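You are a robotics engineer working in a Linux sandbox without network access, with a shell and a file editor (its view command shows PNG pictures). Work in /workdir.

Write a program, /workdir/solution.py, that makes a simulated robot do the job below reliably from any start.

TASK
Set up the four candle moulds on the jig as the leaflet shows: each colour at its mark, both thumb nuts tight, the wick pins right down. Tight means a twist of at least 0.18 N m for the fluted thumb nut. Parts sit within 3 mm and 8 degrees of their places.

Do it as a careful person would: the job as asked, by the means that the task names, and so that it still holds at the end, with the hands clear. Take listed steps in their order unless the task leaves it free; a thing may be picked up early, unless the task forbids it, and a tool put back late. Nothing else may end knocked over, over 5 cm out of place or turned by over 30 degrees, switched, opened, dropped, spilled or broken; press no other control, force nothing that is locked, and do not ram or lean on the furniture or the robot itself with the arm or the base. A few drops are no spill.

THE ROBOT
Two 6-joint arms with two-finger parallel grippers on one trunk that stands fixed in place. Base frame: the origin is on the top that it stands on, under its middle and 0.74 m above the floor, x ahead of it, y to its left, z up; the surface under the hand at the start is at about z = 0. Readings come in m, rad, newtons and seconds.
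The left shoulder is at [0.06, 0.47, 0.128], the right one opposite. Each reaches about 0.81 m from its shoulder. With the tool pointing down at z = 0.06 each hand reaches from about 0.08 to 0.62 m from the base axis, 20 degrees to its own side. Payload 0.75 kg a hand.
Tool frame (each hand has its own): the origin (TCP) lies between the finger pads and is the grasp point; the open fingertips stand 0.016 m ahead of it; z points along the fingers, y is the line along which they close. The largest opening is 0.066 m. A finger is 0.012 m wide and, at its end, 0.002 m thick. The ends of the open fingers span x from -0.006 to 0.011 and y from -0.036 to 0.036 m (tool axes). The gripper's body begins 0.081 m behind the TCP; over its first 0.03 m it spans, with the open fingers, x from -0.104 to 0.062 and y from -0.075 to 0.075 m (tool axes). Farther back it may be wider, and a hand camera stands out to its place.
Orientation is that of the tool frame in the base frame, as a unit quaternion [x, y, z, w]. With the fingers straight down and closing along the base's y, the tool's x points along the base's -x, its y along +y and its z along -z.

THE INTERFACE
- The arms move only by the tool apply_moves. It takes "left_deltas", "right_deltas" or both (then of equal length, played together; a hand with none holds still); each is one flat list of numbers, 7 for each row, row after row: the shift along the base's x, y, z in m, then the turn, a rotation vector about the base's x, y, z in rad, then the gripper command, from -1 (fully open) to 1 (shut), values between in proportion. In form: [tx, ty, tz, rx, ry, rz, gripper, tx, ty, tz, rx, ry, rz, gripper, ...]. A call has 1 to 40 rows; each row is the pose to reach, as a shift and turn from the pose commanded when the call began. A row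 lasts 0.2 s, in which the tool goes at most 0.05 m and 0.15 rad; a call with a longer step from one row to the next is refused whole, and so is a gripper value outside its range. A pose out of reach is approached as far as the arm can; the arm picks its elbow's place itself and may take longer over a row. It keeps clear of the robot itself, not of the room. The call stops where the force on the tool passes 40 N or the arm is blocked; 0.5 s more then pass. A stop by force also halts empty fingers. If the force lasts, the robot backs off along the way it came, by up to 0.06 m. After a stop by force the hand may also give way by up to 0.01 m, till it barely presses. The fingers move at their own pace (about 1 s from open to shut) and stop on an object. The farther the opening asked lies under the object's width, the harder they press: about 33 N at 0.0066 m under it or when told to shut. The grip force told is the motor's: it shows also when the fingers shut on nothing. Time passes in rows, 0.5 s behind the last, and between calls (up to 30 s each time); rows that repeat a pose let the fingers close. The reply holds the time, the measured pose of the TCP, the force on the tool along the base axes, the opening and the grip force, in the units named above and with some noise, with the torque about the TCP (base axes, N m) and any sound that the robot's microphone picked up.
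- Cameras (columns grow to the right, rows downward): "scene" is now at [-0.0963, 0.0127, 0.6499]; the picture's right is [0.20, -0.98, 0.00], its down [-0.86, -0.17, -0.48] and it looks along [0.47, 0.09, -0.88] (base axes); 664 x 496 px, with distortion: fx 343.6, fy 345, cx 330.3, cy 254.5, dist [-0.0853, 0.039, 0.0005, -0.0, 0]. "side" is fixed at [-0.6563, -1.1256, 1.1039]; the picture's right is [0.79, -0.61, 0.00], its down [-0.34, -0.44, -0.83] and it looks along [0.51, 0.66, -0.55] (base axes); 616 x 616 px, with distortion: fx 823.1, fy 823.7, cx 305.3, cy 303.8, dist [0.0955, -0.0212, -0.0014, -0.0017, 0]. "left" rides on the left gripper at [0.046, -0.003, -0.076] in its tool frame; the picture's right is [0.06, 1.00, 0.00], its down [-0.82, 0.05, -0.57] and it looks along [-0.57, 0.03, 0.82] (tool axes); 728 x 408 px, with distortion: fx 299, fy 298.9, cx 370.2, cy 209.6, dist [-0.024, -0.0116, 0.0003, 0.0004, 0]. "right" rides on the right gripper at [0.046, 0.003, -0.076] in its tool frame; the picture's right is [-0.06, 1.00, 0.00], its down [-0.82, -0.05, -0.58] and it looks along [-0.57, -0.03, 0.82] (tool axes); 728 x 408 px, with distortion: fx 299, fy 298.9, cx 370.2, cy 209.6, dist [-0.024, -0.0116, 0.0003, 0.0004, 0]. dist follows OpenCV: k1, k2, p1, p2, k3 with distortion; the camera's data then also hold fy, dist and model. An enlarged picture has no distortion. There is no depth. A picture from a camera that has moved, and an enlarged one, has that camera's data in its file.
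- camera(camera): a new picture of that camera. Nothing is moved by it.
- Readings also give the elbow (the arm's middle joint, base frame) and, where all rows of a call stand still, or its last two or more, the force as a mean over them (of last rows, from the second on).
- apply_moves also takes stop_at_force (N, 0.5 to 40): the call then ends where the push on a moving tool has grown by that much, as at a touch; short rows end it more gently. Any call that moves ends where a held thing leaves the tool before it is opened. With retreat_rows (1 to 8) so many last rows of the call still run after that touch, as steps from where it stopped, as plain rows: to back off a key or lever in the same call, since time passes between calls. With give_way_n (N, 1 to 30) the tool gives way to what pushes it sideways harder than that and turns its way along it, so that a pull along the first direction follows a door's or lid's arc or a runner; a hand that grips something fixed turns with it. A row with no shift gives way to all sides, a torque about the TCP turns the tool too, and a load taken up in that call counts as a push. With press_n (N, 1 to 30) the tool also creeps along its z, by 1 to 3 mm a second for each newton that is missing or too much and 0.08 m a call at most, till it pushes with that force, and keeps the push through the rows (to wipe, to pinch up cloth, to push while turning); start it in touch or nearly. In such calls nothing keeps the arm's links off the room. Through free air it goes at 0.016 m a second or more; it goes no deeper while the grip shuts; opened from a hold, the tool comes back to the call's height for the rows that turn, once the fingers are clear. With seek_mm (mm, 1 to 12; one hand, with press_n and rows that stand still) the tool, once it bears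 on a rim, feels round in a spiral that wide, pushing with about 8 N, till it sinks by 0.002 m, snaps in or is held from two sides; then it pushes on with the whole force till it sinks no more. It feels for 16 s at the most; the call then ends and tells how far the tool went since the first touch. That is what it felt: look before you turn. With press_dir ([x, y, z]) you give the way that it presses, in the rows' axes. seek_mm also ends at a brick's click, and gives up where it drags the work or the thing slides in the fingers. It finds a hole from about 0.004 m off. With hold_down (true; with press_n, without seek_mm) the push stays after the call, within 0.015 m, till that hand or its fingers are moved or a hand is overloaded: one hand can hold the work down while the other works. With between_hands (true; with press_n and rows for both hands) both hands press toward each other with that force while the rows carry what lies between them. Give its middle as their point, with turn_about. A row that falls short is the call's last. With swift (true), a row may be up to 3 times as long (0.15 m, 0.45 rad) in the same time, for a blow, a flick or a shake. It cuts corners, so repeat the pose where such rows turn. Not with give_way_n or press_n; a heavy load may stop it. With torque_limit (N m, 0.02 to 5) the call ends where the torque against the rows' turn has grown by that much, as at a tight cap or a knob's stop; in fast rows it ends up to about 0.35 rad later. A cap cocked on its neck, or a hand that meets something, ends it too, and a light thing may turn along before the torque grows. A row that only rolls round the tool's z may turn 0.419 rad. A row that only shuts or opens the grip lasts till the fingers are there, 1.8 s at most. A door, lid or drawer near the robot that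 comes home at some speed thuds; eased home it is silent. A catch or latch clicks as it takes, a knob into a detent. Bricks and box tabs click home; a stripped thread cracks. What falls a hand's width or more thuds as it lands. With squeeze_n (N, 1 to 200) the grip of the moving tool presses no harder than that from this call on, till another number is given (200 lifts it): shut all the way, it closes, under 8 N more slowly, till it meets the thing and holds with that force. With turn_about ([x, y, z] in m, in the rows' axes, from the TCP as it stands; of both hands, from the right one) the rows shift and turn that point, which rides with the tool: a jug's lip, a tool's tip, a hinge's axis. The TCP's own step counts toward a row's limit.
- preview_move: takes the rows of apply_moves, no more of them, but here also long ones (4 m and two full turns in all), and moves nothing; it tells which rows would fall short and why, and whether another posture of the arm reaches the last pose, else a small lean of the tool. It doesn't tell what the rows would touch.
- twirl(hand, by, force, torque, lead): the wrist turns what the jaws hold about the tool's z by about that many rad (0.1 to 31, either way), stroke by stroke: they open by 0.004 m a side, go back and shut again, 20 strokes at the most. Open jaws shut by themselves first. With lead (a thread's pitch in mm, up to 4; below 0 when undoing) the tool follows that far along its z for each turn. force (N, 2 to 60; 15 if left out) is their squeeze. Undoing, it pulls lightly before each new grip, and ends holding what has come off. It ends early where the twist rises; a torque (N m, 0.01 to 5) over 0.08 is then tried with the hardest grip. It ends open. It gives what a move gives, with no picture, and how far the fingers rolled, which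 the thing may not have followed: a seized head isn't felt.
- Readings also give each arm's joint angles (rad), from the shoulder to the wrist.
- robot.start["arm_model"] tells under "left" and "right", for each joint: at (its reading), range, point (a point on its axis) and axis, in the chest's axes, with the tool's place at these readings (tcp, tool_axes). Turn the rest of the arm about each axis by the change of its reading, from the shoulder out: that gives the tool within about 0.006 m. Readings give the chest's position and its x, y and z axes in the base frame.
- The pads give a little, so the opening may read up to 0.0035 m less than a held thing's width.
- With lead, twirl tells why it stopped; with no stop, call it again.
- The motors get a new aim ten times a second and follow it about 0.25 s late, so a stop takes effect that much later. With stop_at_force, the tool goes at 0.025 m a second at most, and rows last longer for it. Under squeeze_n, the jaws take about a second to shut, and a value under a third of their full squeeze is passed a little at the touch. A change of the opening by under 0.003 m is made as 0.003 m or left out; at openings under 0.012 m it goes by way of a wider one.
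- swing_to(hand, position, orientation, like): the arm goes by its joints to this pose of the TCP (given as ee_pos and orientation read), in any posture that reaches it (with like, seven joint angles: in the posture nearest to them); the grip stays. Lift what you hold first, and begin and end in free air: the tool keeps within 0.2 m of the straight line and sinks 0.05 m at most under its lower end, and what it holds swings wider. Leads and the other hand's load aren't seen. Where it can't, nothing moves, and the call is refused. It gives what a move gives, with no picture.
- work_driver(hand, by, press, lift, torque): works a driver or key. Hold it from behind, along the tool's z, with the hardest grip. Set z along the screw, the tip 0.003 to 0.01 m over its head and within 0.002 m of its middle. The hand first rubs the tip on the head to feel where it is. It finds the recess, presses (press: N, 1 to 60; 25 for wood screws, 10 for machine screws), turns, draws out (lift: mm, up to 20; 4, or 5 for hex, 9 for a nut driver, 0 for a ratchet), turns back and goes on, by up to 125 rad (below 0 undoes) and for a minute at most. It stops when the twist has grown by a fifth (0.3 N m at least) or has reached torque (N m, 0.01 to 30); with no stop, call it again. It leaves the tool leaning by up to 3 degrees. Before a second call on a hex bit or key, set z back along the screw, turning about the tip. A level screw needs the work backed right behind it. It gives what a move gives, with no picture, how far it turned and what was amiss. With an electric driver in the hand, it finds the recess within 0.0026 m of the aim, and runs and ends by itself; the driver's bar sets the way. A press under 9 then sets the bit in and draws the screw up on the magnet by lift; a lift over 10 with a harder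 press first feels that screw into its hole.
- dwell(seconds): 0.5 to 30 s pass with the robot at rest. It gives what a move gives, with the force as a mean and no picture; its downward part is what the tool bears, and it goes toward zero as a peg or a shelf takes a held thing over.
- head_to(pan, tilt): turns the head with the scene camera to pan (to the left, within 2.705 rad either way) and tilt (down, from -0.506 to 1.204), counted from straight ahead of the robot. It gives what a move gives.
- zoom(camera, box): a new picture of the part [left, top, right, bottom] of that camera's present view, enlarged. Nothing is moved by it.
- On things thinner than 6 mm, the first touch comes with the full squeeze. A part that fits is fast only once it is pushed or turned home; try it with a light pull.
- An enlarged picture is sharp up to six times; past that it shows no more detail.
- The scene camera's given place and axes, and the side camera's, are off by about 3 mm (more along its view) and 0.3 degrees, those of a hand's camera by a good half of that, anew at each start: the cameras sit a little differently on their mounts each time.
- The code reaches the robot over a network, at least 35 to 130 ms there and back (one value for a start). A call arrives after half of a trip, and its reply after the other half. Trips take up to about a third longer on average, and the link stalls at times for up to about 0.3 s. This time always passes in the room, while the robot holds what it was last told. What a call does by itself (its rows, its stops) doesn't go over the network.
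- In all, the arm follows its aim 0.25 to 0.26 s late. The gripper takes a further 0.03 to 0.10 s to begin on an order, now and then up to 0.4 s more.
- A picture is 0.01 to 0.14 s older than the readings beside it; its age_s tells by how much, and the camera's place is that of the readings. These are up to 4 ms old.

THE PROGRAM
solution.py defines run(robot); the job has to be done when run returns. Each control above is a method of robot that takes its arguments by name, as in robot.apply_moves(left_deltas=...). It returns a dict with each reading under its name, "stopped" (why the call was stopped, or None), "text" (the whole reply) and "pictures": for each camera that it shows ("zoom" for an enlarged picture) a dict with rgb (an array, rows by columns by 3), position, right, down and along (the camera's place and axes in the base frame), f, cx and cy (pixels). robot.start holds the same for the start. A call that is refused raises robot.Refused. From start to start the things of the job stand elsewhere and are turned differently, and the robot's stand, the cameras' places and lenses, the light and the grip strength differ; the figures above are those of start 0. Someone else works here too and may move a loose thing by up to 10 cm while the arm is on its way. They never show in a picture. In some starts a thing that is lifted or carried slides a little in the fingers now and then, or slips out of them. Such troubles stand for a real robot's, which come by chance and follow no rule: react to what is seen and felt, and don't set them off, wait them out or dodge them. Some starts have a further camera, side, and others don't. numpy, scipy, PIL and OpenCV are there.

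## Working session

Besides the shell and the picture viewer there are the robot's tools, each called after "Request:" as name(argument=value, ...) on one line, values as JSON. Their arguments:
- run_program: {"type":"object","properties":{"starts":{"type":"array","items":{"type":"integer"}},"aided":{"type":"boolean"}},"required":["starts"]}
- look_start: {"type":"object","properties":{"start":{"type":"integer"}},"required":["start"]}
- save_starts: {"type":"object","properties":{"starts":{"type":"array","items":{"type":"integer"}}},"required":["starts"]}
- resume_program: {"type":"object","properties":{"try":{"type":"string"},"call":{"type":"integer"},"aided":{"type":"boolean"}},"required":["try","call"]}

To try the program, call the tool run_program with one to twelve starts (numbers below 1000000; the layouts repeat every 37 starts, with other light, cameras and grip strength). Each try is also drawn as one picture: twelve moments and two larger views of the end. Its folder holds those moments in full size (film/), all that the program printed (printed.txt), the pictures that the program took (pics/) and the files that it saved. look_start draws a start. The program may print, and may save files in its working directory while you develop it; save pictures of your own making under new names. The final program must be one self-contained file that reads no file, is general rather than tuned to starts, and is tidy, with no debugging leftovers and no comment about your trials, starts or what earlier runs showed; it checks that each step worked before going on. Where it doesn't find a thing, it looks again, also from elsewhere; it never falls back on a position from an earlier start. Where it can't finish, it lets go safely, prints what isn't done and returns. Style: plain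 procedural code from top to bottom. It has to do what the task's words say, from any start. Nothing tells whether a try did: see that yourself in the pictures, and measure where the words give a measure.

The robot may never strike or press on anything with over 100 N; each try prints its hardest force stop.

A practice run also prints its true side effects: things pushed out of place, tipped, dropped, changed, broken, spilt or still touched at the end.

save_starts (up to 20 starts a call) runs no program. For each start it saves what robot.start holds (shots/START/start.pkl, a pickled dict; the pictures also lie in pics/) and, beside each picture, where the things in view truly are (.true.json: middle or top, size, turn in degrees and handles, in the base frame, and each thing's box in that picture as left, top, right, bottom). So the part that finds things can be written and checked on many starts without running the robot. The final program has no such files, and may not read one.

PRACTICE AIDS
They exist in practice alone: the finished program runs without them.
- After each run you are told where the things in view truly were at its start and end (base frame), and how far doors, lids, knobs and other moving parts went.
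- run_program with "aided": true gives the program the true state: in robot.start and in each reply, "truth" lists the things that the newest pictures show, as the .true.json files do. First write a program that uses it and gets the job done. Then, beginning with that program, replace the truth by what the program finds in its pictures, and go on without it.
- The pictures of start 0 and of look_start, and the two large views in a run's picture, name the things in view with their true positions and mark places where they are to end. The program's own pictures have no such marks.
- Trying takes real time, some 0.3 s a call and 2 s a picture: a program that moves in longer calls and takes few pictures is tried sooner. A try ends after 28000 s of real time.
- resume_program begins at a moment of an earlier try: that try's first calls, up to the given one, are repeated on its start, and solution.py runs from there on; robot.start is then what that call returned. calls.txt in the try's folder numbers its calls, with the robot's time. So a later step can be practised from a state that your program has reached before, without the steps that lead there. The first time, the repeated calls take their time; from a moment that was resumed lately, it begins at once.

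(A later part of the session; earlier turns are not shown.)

```bash
cd /workdir; wc -l src/* dev/*.py; ls runs | tail -15
```

```text
    92 src/a_base.py
    84 src/b_model.py
    66 src/c_parts.py
   177 src/d_fit.py
   257 src/e_arm.py
   107 src/f_hand.py
   205 src/g_find.py
   191 src/h_survey.py
   228 src/i_plan.py
   424 src/j_steps.py
     4 src/k_hunt.py
    64 src/l_main.py
    13 dev/a1.py
    15 dev/a2.py
     4 dev/build.py
    19 dev/c1.py
    12 dev/c2.py
    20 dev/cam.py
    97 dev/dbg.py
    20 dev/e1.py
    23 dev/e2.py
    30 dev/e3.py
    34 dev/e4.py
    24 dev/e5.py
    15 dev/e6.py
    29 dev/e7.py
    79 dev/e8.py
    12 dev/e9.py
    23 dev/f1.py
    48 dev/fake.py
    32 dev/g1.py
    23 dev/g2.py
    19 dev/g3.py
    40 dev/g4.py
    78 dev/geo.py
    66 dev/geo2.py
    30 dev/h1.py
    37 dev/h2.py
    23 dev/j1.py
    10 dev/j2.py
    11 dev/j3.py
    12 dev/j4.py
    10 dev/j5.py
    24 dev/kin.py
    15 dev/ld.py
     3 dev/mkstate.py
    11 dev/mos.py
    13 dev/n1.py
    10 dev/n2.py
    16 dev/n3.py
     7 dev/n4.py
    19 dev/off.py
    22 dev/p1.py
    18 dev/p2.py
    12 dev/rec.py
    21 dev/s1.py
    15 dev/s2.py
     2 dev/st.py
     8 dev/tr.py
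    26 dev/v1.py
    53 dev/xlib.py
    22 dev/xmove.py
  3124 total
013_start3
014_start10
015_start10
016_start0
016_start10
016_start11
016_start12
016_start13
016_start14
016_start16
016_start18
016_start2
016_start3
016_start4
016_start6
```

```bash
cd /workdir; cat src/a_base.py src/b_model.py src/c_parts.py
```

```text
"""Sets up the four candle moulds on the jig in the leaflet's order: seals, tubes, caps, bars, nuts, wick pins.

Every part is found in the head camera, measured again in the hand camera before it is gripped, and steered
onto its place by fitting wire models of the jig and of the held part to the hand camera's pictures.
Lengths are in metres and angles in radians; a pose is a 4 x 4 matrix in the base frame.
"""
import functools

import cv2
import numpy as np
from scipy.spatial import ConvexHull, cKDTree
from scipy.spatial.transform import Rotation

MM = 0.001
DEG = np.pi / 180


# ---------------------------------------------------------------- poses

def rot_z(a):
    return np.array([[np.cos(a), -np.sin(a), 0], [np.sin(a), np.cos(a), 0], [0, 0, 1.0]])


def rot_y(a):
    return np.array([[np.cos(a), 0, np.sin(a)], [0, 1.0, 0], [-np.sin(a), 0, np.cos(a)]])


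def rot_of(vector):
    return cv2.Rodrigues(np.array(vector, float))[0]


def vec_of(R):
    return Rotation.from_matrix(R).as_rotvec()


def make_pose(p, R=None):
    T = np.eye(4)
    T[:3, 3] = p
    if R is not None:
        T[:3, :3] = R
    return T


def inverse(T):
    return make_pose(-T[:3, :3].T @ T[:3, 3], T[:3, :3].T)


def carry(T, points):
    return np.asarray(points) @ T[:3, :3].T + T[:3, 3]


def shifted(T, d):
    return make_pose(T[:3, 3] + d, T[:3, :3])


def spun(T, a):
    """The pose turned about its own z."""
    return T @ make_pose([0, 0, 0], rot_z(a))


def nudged(T, x, pivot=None):
    """The pose turned by x[3:] about the pivot (its own origin if none is given) and shifted by x[:3]."""
    pivot = T[:3, 3] if pivot is None else pivot
    R = rot_of(x[3:])
    return make_pose(pivot + R @ (T[:3, 3] - pivot) + x[:3], R @ T[:3, :3])


def gap(A, B):
    """The shift and turn that take pose B to pose A."""
    return np.r_[A[:3, 3] - B[:3, 3], vec_of(A[:3, :3] @ B[:3, :3].T)]


def yaw_of(T):
    return np.arctan2(T[1, 0] - T[0, 1], T[0, 0] + T[1, 1])


def lean_of(T):
    return np.arccos(np.clip(T[2, 2], -1, 1))


def stands(T):
    return lean_of(T) < 8 * DEG


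def wrap(a, period=2 * np.pi):
    return (a + period / 2) % period - period / 2


def length(v):
    return np.linalg.norm(v, axis=-1)


# ---------------------------------------------------------------- wire models (built in mm, kept in m)

def new_model():
    return {"points": np.zeros((0, 3)), "tangents": np.zeros((0, 3)), "barrels": [], "solids": []}


def add_line(model, a, b, count=None):
    a, b = np.array(a, float), np.array(b, float)
    count = count or max(2, int(length(b - a) / 2.17))
    s = (np.arange(count)[:, None] + 0.75) / (count + 0.5)
    model["points"] = np.vstack([model["points"], (a + s * (b - a)) * MM])
    model["tangents"] = np.vstack([model["tangents"], np.tile((b - a) / length(b - a), (count, 1))])


def corners(sides, half, z, at=(0, 0)):
    """Corners of a rectangle (half is a pair) or of a regular polygon that has a flat toward x."""
    if np.ndim(half):
        xy = np.array([[1, 1], [-1, 1], [-1, -1], [1, -1]]) * np.array(half, float)
    else:
        a = (np.arange(sides) + 0.5) * 2 * np.pi / sides
        xy = np.c_[np.cos(a), np.sin(a)] * half / np.cos(np.pi / sides)
    return np.c_[xy + at, np.full(len(xy), float(z))]


def add_rim(model, sides, half, z, at=(0, 0)):
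    """A level outline; no sides means a circle."""
    if sides:
        c = corners(sides, half, z, at)
        for a, b in zip(c, np.roll(c, -1, 0)):
            add_line(model, a, b)
        return
    count = 56 if half > 10.2 else 24
    a = np.arange(count) * 2 * np.pi / count
    ring = np.c_[at[0] + half * np.cos(a), at[1] + half * np.sin(a), np.full(count, z)]
    model["points"] = np.vstack([model["points"], ring * MM])
    model["tangents"] = np.vstack([model["tangents"], np.c_[-np.sin(a), np.cos(a), 0 * a]])


def add_flanks(model, sides, half, z0, z1, at=(0, 0)):
    """The upright edges of a prism, or the two outlines of a cylinder."""
    if not sides:
        model["barrels"].append(np.array([at[0], at[1], half, z0, z1]) * MM)
        return
    for a, b in zip(corners(sides, half, z0, at), corners(sides, half, z1, at)):
        add_line(model, a, b)


def walls(sides, half, at, grow):
    """The upright planes of a prism as rows (normal, offset), moved outward by grow."""
    count = sides or 24
    a = np.arange(count) * 2 * np.pi / count
    normals = np.c_[np.cos(a), np.sin(a), 0 * a]
    reach = np.tile(half, 2) if np.ndim(half) else half * (1 if sides or grow > 0 else np.cos(np.pi / count))
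    return np.c_[normals, (reach + grow + normals[:, :2] @ at) * MM]


def add_solid(model, sides, half, z0, z1, at=(0, 0), bore=0, bore_sides=None):
    """A prism that hides what lies behind it."""
    planes = np.vstack([walls(sides, half, at, -0.1), [0, 0, 1, (z1 - 0.1) * MM], [0, 0, -1, -(z0 + 0.1) * MM]])
    hole = walls(sides if bore_sides is None else bore_sides, bore, at, 0.1) if bore else None
    model["solids"].append((planes, hole))


def add_prism(model, sides, half, z0, z1, at=(0, 0), bore=0):
    add_solid(model, sides, half, z0, z1, at, bore)
    add_flanks(model, sides, half, z0, z1, at)
    for z in (z0, z1):
        add_rim(model, sides, half, z, at)
        if bore:
            add_rim(model, sides, bore, z, at)


def add_model(model, other, pose):
    """Joins another model to this one, at a pose that keeps it upright."""
    def moved(planes):
        normals = planes[:, :3] @ pose[:3, :3].T
        return np.c_[normals, planes[:, 3] + normals @ pose[:3, 3]]

    model["points"] = np.vstack([model["points"], carry(pose, other["points"])])
    model["tangents"] = np.vstack([model["tangents"], other["tangents"] @ pose[:3, :3].T])
    model["barrels"] += [np.r_[carry(pose, [x, y, 0])[:2], r, z0, z1] for x, y, r, z0, z1 in other["barrels"]]
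    model["solids"] += [(moved(planes), None if hole is None else moved(hole)) for planes, hole in other["solids"]]


# ---------------------------------------------------------------- the kit (mm)

COLOURS = ("pink", "teal", "yellow", "purple")
SIDES = dict(zip(COLOURS, (0, 4, 6, 8)))
BORE = dict(zip(COLOURS, (18.95, 16.0, 18.0, 18.5)))
STATION_Y = dict(zip(COLOURS, (128, 38, -38, -128)))
STUD_Y = (83, -83)
PLATE_TOP, SPIGOT_TOP, STUD_TOP = 16, 34, 130
SEAT_Z = {"seal": 16, "tube": 24, "cap": 87, "bar": 101, "nut": 111, "pin": 22}
HEIGHT = {"seal": 8, "tube": 70, "cap": 23, "bar": 10, "nut": 16, "pin": 108}
REVERSIBLE = ("seal", "tube", "bar")
RACK_TOP, PIN_FOOT = 40, 4.5


def jig_model():
    model = new_model()
    add_solid(model, 4, (43.5, 168.5), 0, PLATE_TOP)
    add_rim(model, 4, (44.4, 169.4), PLATE_TOP - 0.4)
    for colour in COLOURS:
        sides, half, at = SIDES[colour], BORE[colour] - 0.5, (0, STATION_Y[colour])
        spigot = new_model()
        add_prism(spigot, sides, half, PLATE_TOP, SPIGOT_TOP - 2)
        add_solid(spigot, sides, half - 2, PLATE_TOP, SPIGOT_TOP, bore=6.4)
        add_rim(spigot, sides, half - 2, SPIGOT_TOP)
        add_rim(spigot, sides, 6.4, SPIGOT_TOP)
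        add_model(model, spigot, make_pose([0, at[1] * MM, 0], rot_z(90 * DEG)))
        add_rim(model, 4, (4, 15), PLATE_TOP + 0.2, (-38.1, at[1]))
    for y in STUD_Y:
        add_solid(model, 0, 3.8, PLATE_TOP, STUD_TOP - 1, (0, y))
        add_flanks(model, 0, 3.8, PLATE_TOP, STUD_TOP - 1.5, (0, y))
        add_rim(model, 0, 3.6, STUD_TOP - 0.6, (0, y))
        add_rim(model, 0, 3.8, PLATE_TOP, (0, y))
    return model


def part_model(kind, colour=None):
    """A part with its origin in the middle of its foot."""
    model, sides, bore = new_model(), SIDES.get(colour), BORE.get(colour)
    if kind == "seal":
        add_prism(model, sides, bore + 7.9, 0.4, 7.6, bore=bore + 0.15)
    elif kind == "tube":
        add_prism(model, sides, bore + 3.3, 0.4, 69.6, bore=bore - 0.15)
    elif kind == "cap":
        add_solid(model, sides, bore + 4.9, 6.6, 13.6, bore=bore - 4.6)
        add_flanks(model, sides, bore + 4.9, 6.6, 13.6)
        for half, z in ((bore + 4.9, 6.6), (bore + 4.9, 13.6), (bore - 4.6, 13.6)):
            add_rim(model, sides, half, z)
        add_solid(model, 0, 6.2, 0, 22.4)
        add_flanks(model, 0, 6.25, 13.6, 22)
        add_rim(model, 0, 6.25, 22.5)
        add_rim(model, 0, 3.8, 22.9)
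    elif kind == "bar":
        add_prism(model, 4, (57.9, 10), 0.4, 9.9)
        for x, radius in ((-45, 6.85), (0, 4.4), (45, 6.85)):
            add_rim(model, 0, radius, 9.9, (x, 0))
    elif kind == "nut":
        add_prism(model, 12, 14.4, 5.8, 15.3)
        add_rim(model, 0, 4.2, 15.6)
    else:
        add_prism(model, 0, 8.8, 91, 106)
        add_rim(model, 0, 6.95, 108.2)
        add_flanks(model, 0, 1.95, 1, 91)
        add_rim(model, 0, 1.6, 0.3)
    return model
```

```bash
cd /workdir; cat src/d_fit.py src/e_arm.py
```

```text
# ---------------------------------------------------------------- pictures and model fitting

def make_view(picture, pose=None):
    """A picture with its lens and its camera's pose, which is the one read unless another is given."""
    u, _, vt = np.linalg.svd(np.c_[picture["right"], picture["down"], picture["along"]])
    read = make_pose(picture["position"], u @ vt)
    return {"rgb": np.asarray(picture["rgb"], np.float32), "read": read, "pose": read if pose is None else pose,
            "f": np.array([picture["f"], picture.get("fy", picture["f"])]),
            "centre": np.array([picture["cx"], picture["cy"]]),
            "dist": np.array(picture.get("dist", np.zeros(5)), float), "cache": {}}


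def project(view, points):
    """Pixels of points of the base frame; those behind the camera land far outside the picture."""
    local = carry(inverse(view["pose"]), points)
    xy = local[..., :2] / np.maximum(local[..., 2:], 1e-4)
    x, y = xy[..., 0], xy[..., 1]
    r2 = np.minimum(x * x + y * y, 3.0)
    k1, k2, p1, p2 = view["dist"][:4]
    s = 1 + k1 * r2 + k2 * r2 * r2
    bent = np.stack([x * s + 2 * p1 * x * y + p2 * (r2 + 2 * x * x), y * s + p1 * (r2 + 2 * y * y) + 2 * p2 * x * y], -1)
    return bent * view["f"] + view["centre"]


def onto_level(view, pixels, z):
    """Where the rays through these pixels meet the level z."""
    K = np.array([[view["f"][0], 0, view["centre"][0]], [0, view["f"][1], view["centre"][1]], [0, 0, 1]])
    xy = cv2.undistortPoints(np.array(pixels, float).reshape(-1, 1, 2), K, view["dist"])[:, 0]
    rays = np.c_[xy, np.ones(len(xy))] @ view["pose"][:3, :3].T
    eye = view["pose"][:3, 3]
    return eye + rays * (z - eye[2]) / np.minimum(rays[:, 2:], -1e-3)


def in_frame(view, pixels, margin=3):
    size = np.array(view["rgb"].shape[1::-1])
    return ((pixels > margin) & (pixels < size - 1 - margin)).all(-1)


def span_inside(planes, points, rays):
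    """The stretch of each ray (0 at its point, 1 at the eye) that lies inside a convex body."""
    rate = rays @ planes[:, :3].T
    t = (planes[:, 3] - points @ planes[:, :3].T) / np.where(np.abs(rate) < 1e-12, 1e-12, rate)
    return np.where(rate < -1e-12, t, -9).max(1), np.where(rate >= -1e-12, t, 9).min(1)


def unhidden(eye, points, bodies):
    """Which points the eye sees past the bodies, each a (model, pose)."""
    seen = np.ones(len(points), bool)
    for model, pose in bodies:
        back = inverse(pose)
        for planes, hole in model["solids"]:
            index = np.flatnonzero(seen)
            local = carry(back, points[index])
            rays = carry(back, eye) - local
            first, last = span_inside(planes, local, rays)
            first, last = np.maximum(first, 0), np.minimum(last, 1)
            blocked = last > first
            if hole is not None and blocked.any():
                into, out = span_inside(hole, local, rays)
                blocked &= (into > first) | (out < last)
            seen[index[blocked]] = False
    return seen


def outline(model, pose, eye):
    """Points and tangents of a model's edges in the base frame, with its cylinders' outlines as the eye sees them."""
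    points, tangents = [model["points"]], [model["tangents"]]
    local = carry(inverse(pose), eye)
    for x, y, r, z0, z1 in model["barrels"]:
        toward = np.arctan2(local[1] - y, local[0] - x)
        spread = np.arccos(min(1, r / max(1e-6, np.hypot(local[0] - x, local[1] - y))))
        count = max(2, int((z1 - z0) / (2.17 * MM)))
        z = z0 + (z1 - z0) * (np.arange(count) + 0.75) / (count + 0.5)
        for a in (toward - spread, toward + spread):
            points.append(np.c_[np.full(count, x + r * np.cos(a)), np.full(count, y + r * np.sin(a)), z])
            tangents.append(np.tile([0, 0, 1.0], (count, 1)))
    return carry(pose, np.vstack(points)), np.vstack(tangents) @ pose[:3, :3].T


def edges_in_view(view, bodies, others=()):
    """The visible edge points of the bodies: in space, in pixels, their normals in the picture, and their indices."""
    eye = view["pose"][:3, 3]
    parts = [outline(model, pose, eye) for model, pose in bodies]
    points, tangents = np.vstack([p[0] for p in parts]), np.vstack([p[1] for p in parts])
    index = np.flatnonzero(in_frame(view, project(view, points)))
    index = index[unhidden(eye, points[index], list(bodies) + list(others))]
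    points = points[index]
    pixels = project(view, points)
    along = project(view, points + 1e-4 * tangents[index]) - pixels
    along /= length(along)[:, None] + 1e-12
    return points, pixels, np.c_[-along[:, 1], along[:, 0]], index


def smoothed(view, sigma):
    if sigma not in view["cache"]:
        view["cache"][sigma] = cv2.GaussianBlur(40 * np.log(view["rgb"] + 40), (0, 0), sigma)
    return view["cache"][sigma]


def sample(image, pixels):
    return cv2.remap(image, pixels.astype(np.float32), None, cv2.INTER_LINEAR, borderMode=cv2.BORDER_REPLICATE)


def edge_peaks(view, pixels, normals, reach):
    """Across each edge point, the places (px) and the strengths of the colour steps within reach."""
    offsets = np.arange(-np.ceil(reach) - 2, np.ceil(reach) + 2.5)
    across = pixels[:, None] + offsets[None, :, None] * normals[:, None]
    along = np.c_[normals[:, 1], -normals[:, 0]][:, None]
    profile = sum(sample(smoothed(view, 0.8), across + k * along) for k in (-2, -1, 0, 1, 2)) / 5
    step = length(profile[:, 2:] - profile[:, :-2]) / 2
    a, b, c = step[:, :-2], step[:, 1:-1], step[:, 2:]
    peak = (b >= a) & (b > c)
    place = offsets[2:-2] + np.where(peak, 0.5 * (a - c) / np.minimum(a - 2 * b + c, -1e-6), 0)
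    return place, np.where(peak, b * b / (b * b + 1.2 ** 2), 0)


def pixel_rates(view, points, normals, pivot):
    """How far each edge point moves along its normal (px) for each shift of its body and turn about the pivot."""
    here = project(view, points)
    rate = np.stack([((project(view, points + 1e-5 * e) - here) * normals).sum(1) for e in np.eye(3)], 1) / 1e-5
    return np.c_[rate, np.cross(points - pivot, rate)]


def fit_edges(views, bodies, spread, others=(), pivot=None, reaches=(8, 4, 2), expected=None):
    """Moves the bodies as one until their edges lie on the pictures' edges.

    spread gives how far they may be off (shift, then turn about the pivot) from where they are, or from where the
    motion expected puts them. Returns the motion, the share of edge points that found an edge, and the covariance.
    """
    pivot = bodies[0][1][:3, 3] if pivot is None else pivot
    prior = np.diag(1 / np.square(spread)) if np.ndim(spread) == 1 else np.linalg.inv(spread)
    anchor = make_pose(pivot) if expected is None else expected @ make_pose(pivot)
    motion, share, weight = np.eye(4), 0.0, prior
    for reach in reaches:
        moved = [(model, motion @ pose) for model, pose in bodies]
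        found = [edges_in_view(view, moved, others) for view in views]
        found = [(view,) + f for view, f in zip(views, found) if len(f[0]) > 3]
        if not found:
            return motion, 0.0, np.linalg.inv(prior)
        centre = carry(motion, pivot)
        J = np.vstack([pixel_rates(view, points, normals, centre) for view, points, _, normals, _ in found])
        peaks = [edge_peaks(view, pixels, normals, reach) for view, _, pixels, normals, _ in found]
        place, strength = np.vstack([p[0] for p in peaks]), np.vstack([p[1] for p in peaks])
        off, x = gap(motion @ make_pose(pivot), anchor), np.zeros(6)
        for width in np.geomspace(reach / 2, max(0.6, reach / 5), 6):
            fit = strength * np.exp(-0.5 * np.square((place - (J @ x)[:, None]) / width))
            w = fit.sum(1) / (fit.sum(1) + 0.25) / max(1.0, width) ** 2 / 4
            aim = (fit * place).sum(1) / (fit.sum(1) + 1e-9)
            weight = J.T @ (J * w[:, None]) + prior
            x = np.linalg.solve(weight, J.T @ (w * aim) - prior @ off)
        share = np.mean(((np.abs(place - (J @ x)[:, None]) < 1.2) * strength).max(1) > 0.25)
        motion = nudged(motion, x, centre)
    return motion, share, np.linalg.inv(weight)


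def edge_energy(view, sigma):
    """For each pixel, its colour gradient as a doubled-angle vector that saturates at clear edges."""
    if ("energy", sigma) not in view["cache"]:
        image = smoothed(view, sigma)
        gx, gy = cv2.Sobel(image, -1, 1, 0, scale=sigma / 8), cv2.Sobel(image, -1, 0, 1, scale=sigma / 8)
        xx, yy, xy = (gx * gx).sum(2), (gy * gy).sum(2), (gx * gy).sum(2)
        view["cache"]["energy", sigma] = np.dstack([xx - yy, 2 * xy]) / (xx + yy + 2.5 ** 2)[..., None]
    return view["cache"]["energy", sigma]


def best_shift(view, pixels, normals, reach, sigma):
    """The shift in the picture (px, up to reach) that lays these edge points best on edges, and how well."""
    energy = np.pad(edge_energy(view, sigma), ((reach, reach), (reach, reach), (0, 0)))
    doubled = np.c_[normals[:, 0] ** 2 - normals[:, 1] ** 2, 2 * normals[:, 0] * normals[:, 1]].astype(np.float32)
    stride, size = max(1, int(sigma)), 2 * reach + 1
    score = np.zeros(energy[:size:stride, :size:stride, 0].shape, np.float32)
    for (u, v), d in zip(np.rint(pixels).astype(int), doubled):
        score += np.maximum(energy[v:v + size:stride, u:u + size:stride] @ d, 0)
    row, column = np.unravel_index(score.argmax(), score.shape)
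    return np.array([column, row]) * stride - reach, score.max() / max(len(pixels), 20)


# ---------------------------------------------------------------- the arms

HANDS = ("left", "right")
SHOULDER = {"left": np.array([0.06, 0.47, 0.128]), "right": np.array([0.06, -0.47, 0.128])}
SIGNS = {"left": np.array([-1, 1, 1, -1, 1, -1]), "right": np.ones(6)}
UPPER_ARM, FOREARM, WRIST_TO_TCP, BEND = 0.30594, 0.300, 0.1997, 0.1974
LOWEST = np.array([-2.6, -1.7, 0.62, -2.6, 0.3, -2.98])
HIGHEST = np.array([2.6, 1.15, 2.9, 2.6, 2.15, 2.98])
SAG_AND_FRICTION = np.array([[0, 3.0], [-22.8, 17.6], [-5.6, 8.5], [0, 3.5], [0, 4.6], [0, 3.0]]) * 1e-3
SCATTER = np.array([2, 2.8, 4, 2, 3.3, 2.5]) * 1e-3
FULL_OPEN = 66 * MM
LOCAL_DOUBT = np.r_[[1.2 * MM] * 3, [0.25 * DEG] * 3]
ERROR_DOUBT = np.r_[[0.03] * 6, [5 * MM] * 3, [0.015] * 3, [0.7 * MM] * 3, [0.003] * 3, 0.05, 0.05, 0.1, 0.1, LOCAL_DOUBT]

cell = {}
arms = {}


class Trouble(Exception):
    """A step has gone wrong and has to be begun again."""


def attitude(heading, tilt=0.0, cant=0.0):
    """Fingers down, the hand camera looking toward the heading, the fingertips swung that way by the tilt and aside by the cant."""
    return rot_z(heading) @ rot_of([cant, 0, 0]) @ rot_y(-tilt) @ np.diag([-1.0, 1, -1])


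def forward(hand, q):
    """The tool's pose at these joint angles, and its Jacobian."""
    waist = rot_z(q[0])
    forearm = waist @ rot_y(q[1] + q[2])
    rolled = forearm @ rot_z(q[3])
    R = rolled @ rot_y(q[4]) @ rot_z(q[5])
    elbow = SHOULDER[hand] + waist @ rot_y(q[1] + BEND)[:, 2] * UPPER_ARM
    wrist = elbow + forearm[:, 2] * FOREARM
    p = wrist + R[:, 2] * WRIST_TO_TCP
    axes = np.array([[0, 0, 1.0], waist[:, 1], waist[:, 1], forearm[:, 2], rolled[:, 1], R[:, 2]])
    hinges = np.array([SHOULDER[hand], SHOULDER[hand], elbow, wrist, wrist, wrist])
    return make_pose(p, R), np.vstack([np.cross(axes, p - hinges).T, axes.T])


def backward(hand, T, roll=0.0):
    """The joint angles for a pose, with the wrist's roll nearest to the one given; out of reach the arm is straight."""
    w = T[:3, 3] - T[:3, 2] * WRIST_TO_TCP - SHOULDER[hand]
    waist = np.arctan2(w[1], w[0])
    bend = np.arccos(np.clip((w @ w - UPPER_ARM ** 2 - FOREARM ** 2) / (2 * UPPER_ARM * FOREARM), -1, 1))
    raised = np.arctan2(length(w[:2]), w[2]) - np.arctan2(FOREARM * np.sin(bend), UPPER_ARM + FOREARM * np.cos(bend))
    M = (rot_z(waist) @ rot_y(raised + bend)).T @ T[:3, :3]
    return np.array([waist, raised - BEND, bend + BEND, np.arctan2(M[1, 2], M[0, 2]), np.arccos(np.clip(M[2, 2], -1, 1)),
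                     roll + wrap(np.arctan2(M[2, 1], -M[2, 0]) - roll)])


def margin_of(q):
    return min((q - LOWEST).min(), (HIGHEST - q).min())


def about(offset):
    """Takes a shift and turn about one point to the same motion about a point that lies offset from it."""
    M = np.eye(6)
    M[:3, 3:] = np.cross(offset, np.eye(3))
    return M


def error_basis(hand, q):
    """How the true tool pose follows from joint offsets, the arm's mount, the tool's mount, sag and a local rest."""
    T, J = forward(hand, q)
    out = length((T[:3, 3] - 0.15 * T[:3, 2] - SHOULDER[hand])[:2])
    sag = np.c_[J[:, 1] * (out - 0.45), J[:, 2] * (np.sin(q[1] + q[2]) - 1), J[:, 3] * J[2, 3], J[:, 4] * J[2, 4]]
    return np.hstack([J, about(T[:3, 3] - SHOULDER[hand]), np.kron(np.eye(2), T[:3, :3]), sag, np.eye(6)])


def tool_pose(hand, q=None):
    """Where the tool truly is at these joint readings, as far as the pictures have told."""
    q, error = arms[hand]["q"] if q is None else q, arms[hand]["error"]
    return nudged(forward(hand, q + error[:6])[0], error_basis(hand, q)[:, 6:] @ error[6:])


def joints_for(hand, T, roll=0.0):
    """The joint readings at which the tool truly has this pose."""
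    error = arms[hand]["error"]
    q = backward(hand, T, roll)
    for _ in range(2):
        q = backward(hand, nudged(T, -error_basis(hand, q)[:, 6:] @ error[6:]), roll) - error[:6]
    return q


def take_readings(reply):
    for hand, arm in arms.items():
        q = np.array(reply[hand + "_joint angles"])[[0, 1, 3, 4, 5, 6]] * SIGNS[hand]
        T, J = forward(hand, q)
        read = make_pose(reply[hand + "_ee_pos"], Rotation.from_quat(reply[hand + "_orientation"]).as_matrix())
        weighed = J.T / np.square([0.1 * MM] * 3 + [0.0007] * 3)
        arm["q"] = q + np.linalg.solve(weighed @ J + np.eye(6) / 0.0006 ** 2, weighed @ gap(read, T))
        arm["width"], arm["squeeze"] = reply[hand + "_width"], reply[hand + "_grip_force"]
        arm["twist"] = -read[:3, 2] @ reply[hand + "_torque"]
    return reply


def set_up_arms(start):
    for hand in HANDS:
        arms[hand] = {"error": np.zeros(len(ERROR_DOUBT)), "doubt": np.diag(ERROR_DOUBT ** 2), "opening": FULL_OPEN,
                      "lag": np.zeros((6, 2)), "lag doubt": np.array([np.diag([0.7, 0.4]) * s * s for s in SCATTER]),
                      "holds": None, "in step": False, "knows jig": False}
    take_readings(start)
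    for hand, arm in arms.items():
        arm["command"], arm["looked at"] = arm["q"].copy(), arm["q"].copy()
        arm["eye"] = inverse(forward(hand, arm["q"])[0]) @ make_view(start["pictures"][hand])["read"]


def lag_at(hand, q):
    """For each joint, how far its command must be ahead for the weight, and for friction either way."""
    out = UPPER_ARM * np.sin(q[1] + BEND) + FOREARM * np.sin(q[1] + q[2])
    return SAG_AND_FRICTION + arms[hand]["lag"] + np.outer(np.eye(6)[1], [-0.056, 0.038]) * (out - 0.45)


def lose_command(hand):
    """After a call that ends where it likes, the command is taken to lie where the arm has come to rest."""
    arms[hand]["command"], arms[hand]["in step"] = arms[hand]["q"].copy(), False


def regain_command(hand):
    """In free air, an absolute move to about where the tool is makes its commanded pose known again."""
    arm = arms[hand]
    command = np.clip(arm["q"] + lag_at(hand, arm["q"]) @ [1, 0], LOWEST, HIGHEST)
    T, like = forward(hand, command)[0], np.insert(arm["q"] * SIGNS[hand], 2, 0)
    try:
        take_readings(cell["robot"].swing_to(hand=hand, position=T[:3, 3].tolist(), like=like.tolist(),
                                             orientation=Rotation.from_matrix(T[:3, :3]).as_quat().tolist()))
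        arm["command"], arm["in step"] = command, True
    except cell["robot"].Refused:
        pass


def send(hand, commands, turn=0.13, **options):
    """Plays joint commands, in as many rows and calls as they need; a row turns by no more than turn."""
    arm, rows, last = arms[hand], [], arms[hand]["command"]
    for command in commands:
        step = gap(forward(hand, command)[0], forward(hand, last)[0])
        count = max(length(step[:3]) / 0.044, length(step[3:]) / turn, np.abs(command - last).max() / turn)
        rows += list(np.linspace(last, command, int(count) + 2)[1:])
        last = command
    grip = float(np.clip(1 - 2 * arm["opening"] / FULL_OPEN, -1, 1))
    while rows:
        count = 40 if np.abs(np.array(rows[:40]) - arm["command"]).sum(1).max() < 2.8 else 16
        part, rows = rows[:count], rows[count:]
        start = forward(hand, arm["command"])[0]
        deltas = [float(v) for q in part for v in np.r_[gap(forward(hand, q)[0], start), grip]]
        reply = take_readings(cell["robot"].apply_moves(**{hand + "_deltas": deltas}, **options))
        arm["command"] = part[-1]
        if reply["stopped"]:
            lose_command(hand)
            raise Trouble(f"the {hand} arm was stopped: {reply['stopped']}")


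def drive(hand, path, free=True):
    """Leads the joints through these readings; each command is ahead by what weight and friction hold back.

    Moves through free air teach how much that is.
    """
    arm, commands = arms[hand], []
    last, way, run = arm["q"], np.zeros(6), np.zeros(6)
    for q in path:
        moves = np.abs(q - last) > np.where(way * (q - last) > 0, 0, 0.001)
        turned = moves & (np.sign(q - last) != way)
        run = np.where(turned, 0, run) + moves * np.abs(q - last)
        way, last = np.where(moves, np.sign(q - last), way), np.where(moves, q, last)
        commands.append(last + (lag_at(hand, last) * np.c_[np.ones(6), way]).sum(1))
    send(hand, commands)
    if free and arm["in step"]:
        for j in np.flatnonzero(run > 0.006):
            H, P = np.array([1, way[j]]), arm["lag doubt"][j] + np.diag([0.02, 0.004]) * SCATTER[j] ** 2
            gain = P @ H / (H @ P @ H + SCATTER[j] ** 2)
            arm["lag"][j] += gain * np.clip(last[j] - arm["q"][j], -3 * SCATTER[j], 3 * SCATTER[j])
            arm["lag doubt"][j] = P - np.outer(gain, H @ P)


def relax(hand):
    """Takes the push off the tool where it stands."""
    drive(hand, [arms[hand]["q"]], free=False)


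def set_fingers(hand, opening, **options):
    relax(hand)
    arms[hand]["opening"] = float(np.clip(opening, 0, FULL_OPEN))
    send(hand, [arms[hand]["command"]], **options)


def glide(hand, goal, step=0.02, free=True):
    """Moves the tool along a straight line, by about step metres a row."""
    start, path = tool_pose(hand), [arms[hand]["q"]]
    way = gap(goal, start)
    for s in np.linspace(0, 1, int(max(length(way[:3]) / step, length(way[3:]) / 0.12)) + 2)[1:]:
        path.append(joints_for(hand, nudged(start, s * way), path[-1][5]))
    if margin_of(path[-1]) < -0.06:
        raise Trouble(f"the {hand} arm does not reach that far")
    drive(hand, path[1:], free=free)


def eased(hand, T, roll=0.0):
    """The joints for a pose in passing; where the arm does not reach it, the tool leans outward until it does."""
    out = T[:3, 3] - SHOULDER[hand]
    axis = np.array([out[1], -out[0], 0]) / length(out[:2])
    for lean in np.arange(0, 60, 2) * DEG:
        q = joints_for(hand, nudged(T, np.r_[0, 0, 0, lean * axis]), roll)
        if q[2] > LOWEST[2] and q[4] < HIGHEST[4]:
            break
    return q


def along_line(hand, start, end, roll):
    """The joints along a straight way on which the tool does not turn."""
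    way = end[:3, 3] - start[:3, 3]
    return [eased(hand, shifted(start, s * way), roll) for s in np.linspace(0, 1, int(length(way) / 0.03) + 2)]


def raised(T, height):
    """The pose taken up to a height, and further if the back of a tilted hand hangs lower than its fingertips."""
    overhang = max(0.112 * T[2, 0] + 0.108 * T[2, 2], 0)
    return shifted(T, [0, 0, max(height + overhang - T[2, 3], 0)])


def roomy(T):
    """The pose moved away from tall things until the hand can turn freely."""
    tall = np.vstack([cell.get("big things", np.zeros((0, 3))), [[0.02, 0, 1], [0, 0.02, 1], [0, -0.02, 1]]])
    tall = tall[tall[:, 2] > 0.2, :2]
    for _ in range(3):
        away = T[:2, 3] - tall[length(T[:2, 3] - tall).argmin()]
        T = shifted(T, np.r_[away * max(0.145 / length(away) - 1, 0), 0])
    return T


def way_out(hand, T, roll, height):
    """The joints along the way from a pose straight up to a height, and on to where the hand can turn."""
    top = raised(T, height)
    return along_line(hand, T, top, roll) + along_line(hand, top, roomy(top), roll)[1:]


def travel(hand, goal, height):
    """Takes the tool up to a height, across, and down to the goal."""
    up = way_out(hand, tool_pose(hand), arms[hand]["q"][5], height)
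    if not arms[hand]["in step"]:
        drive(hand, up[1:])
        regain_command(hand)
        up = up[-1:] * 2
    down = way_out(hand, goal, joints_for(hand, goal)[5], height)[::-1]
    across = np.linspace(up[-1], down[0], int(np.abs(down[0] - up[-1]).max() / 0.1) + 2)[1:-1]
    across = [eased(hand, roomy(raised(tool_pose(hand, q), height)), q[5]) for q in across]
    drive(hand, up[1:] + up[-1:] + across + down[:1] + down)


def park(hand):
    """Takes the hand out to its own side, clear of the work and of the head camera's view."""
    goal = make_pose(SHOULDER[hand] + [0.21, 0, 0.172], attitude(0))
    if length(tool_pose(hand)[:3, 3] - goal[:3, 3]) > 0.04:
        travel(hand, goal, 0.2)
```

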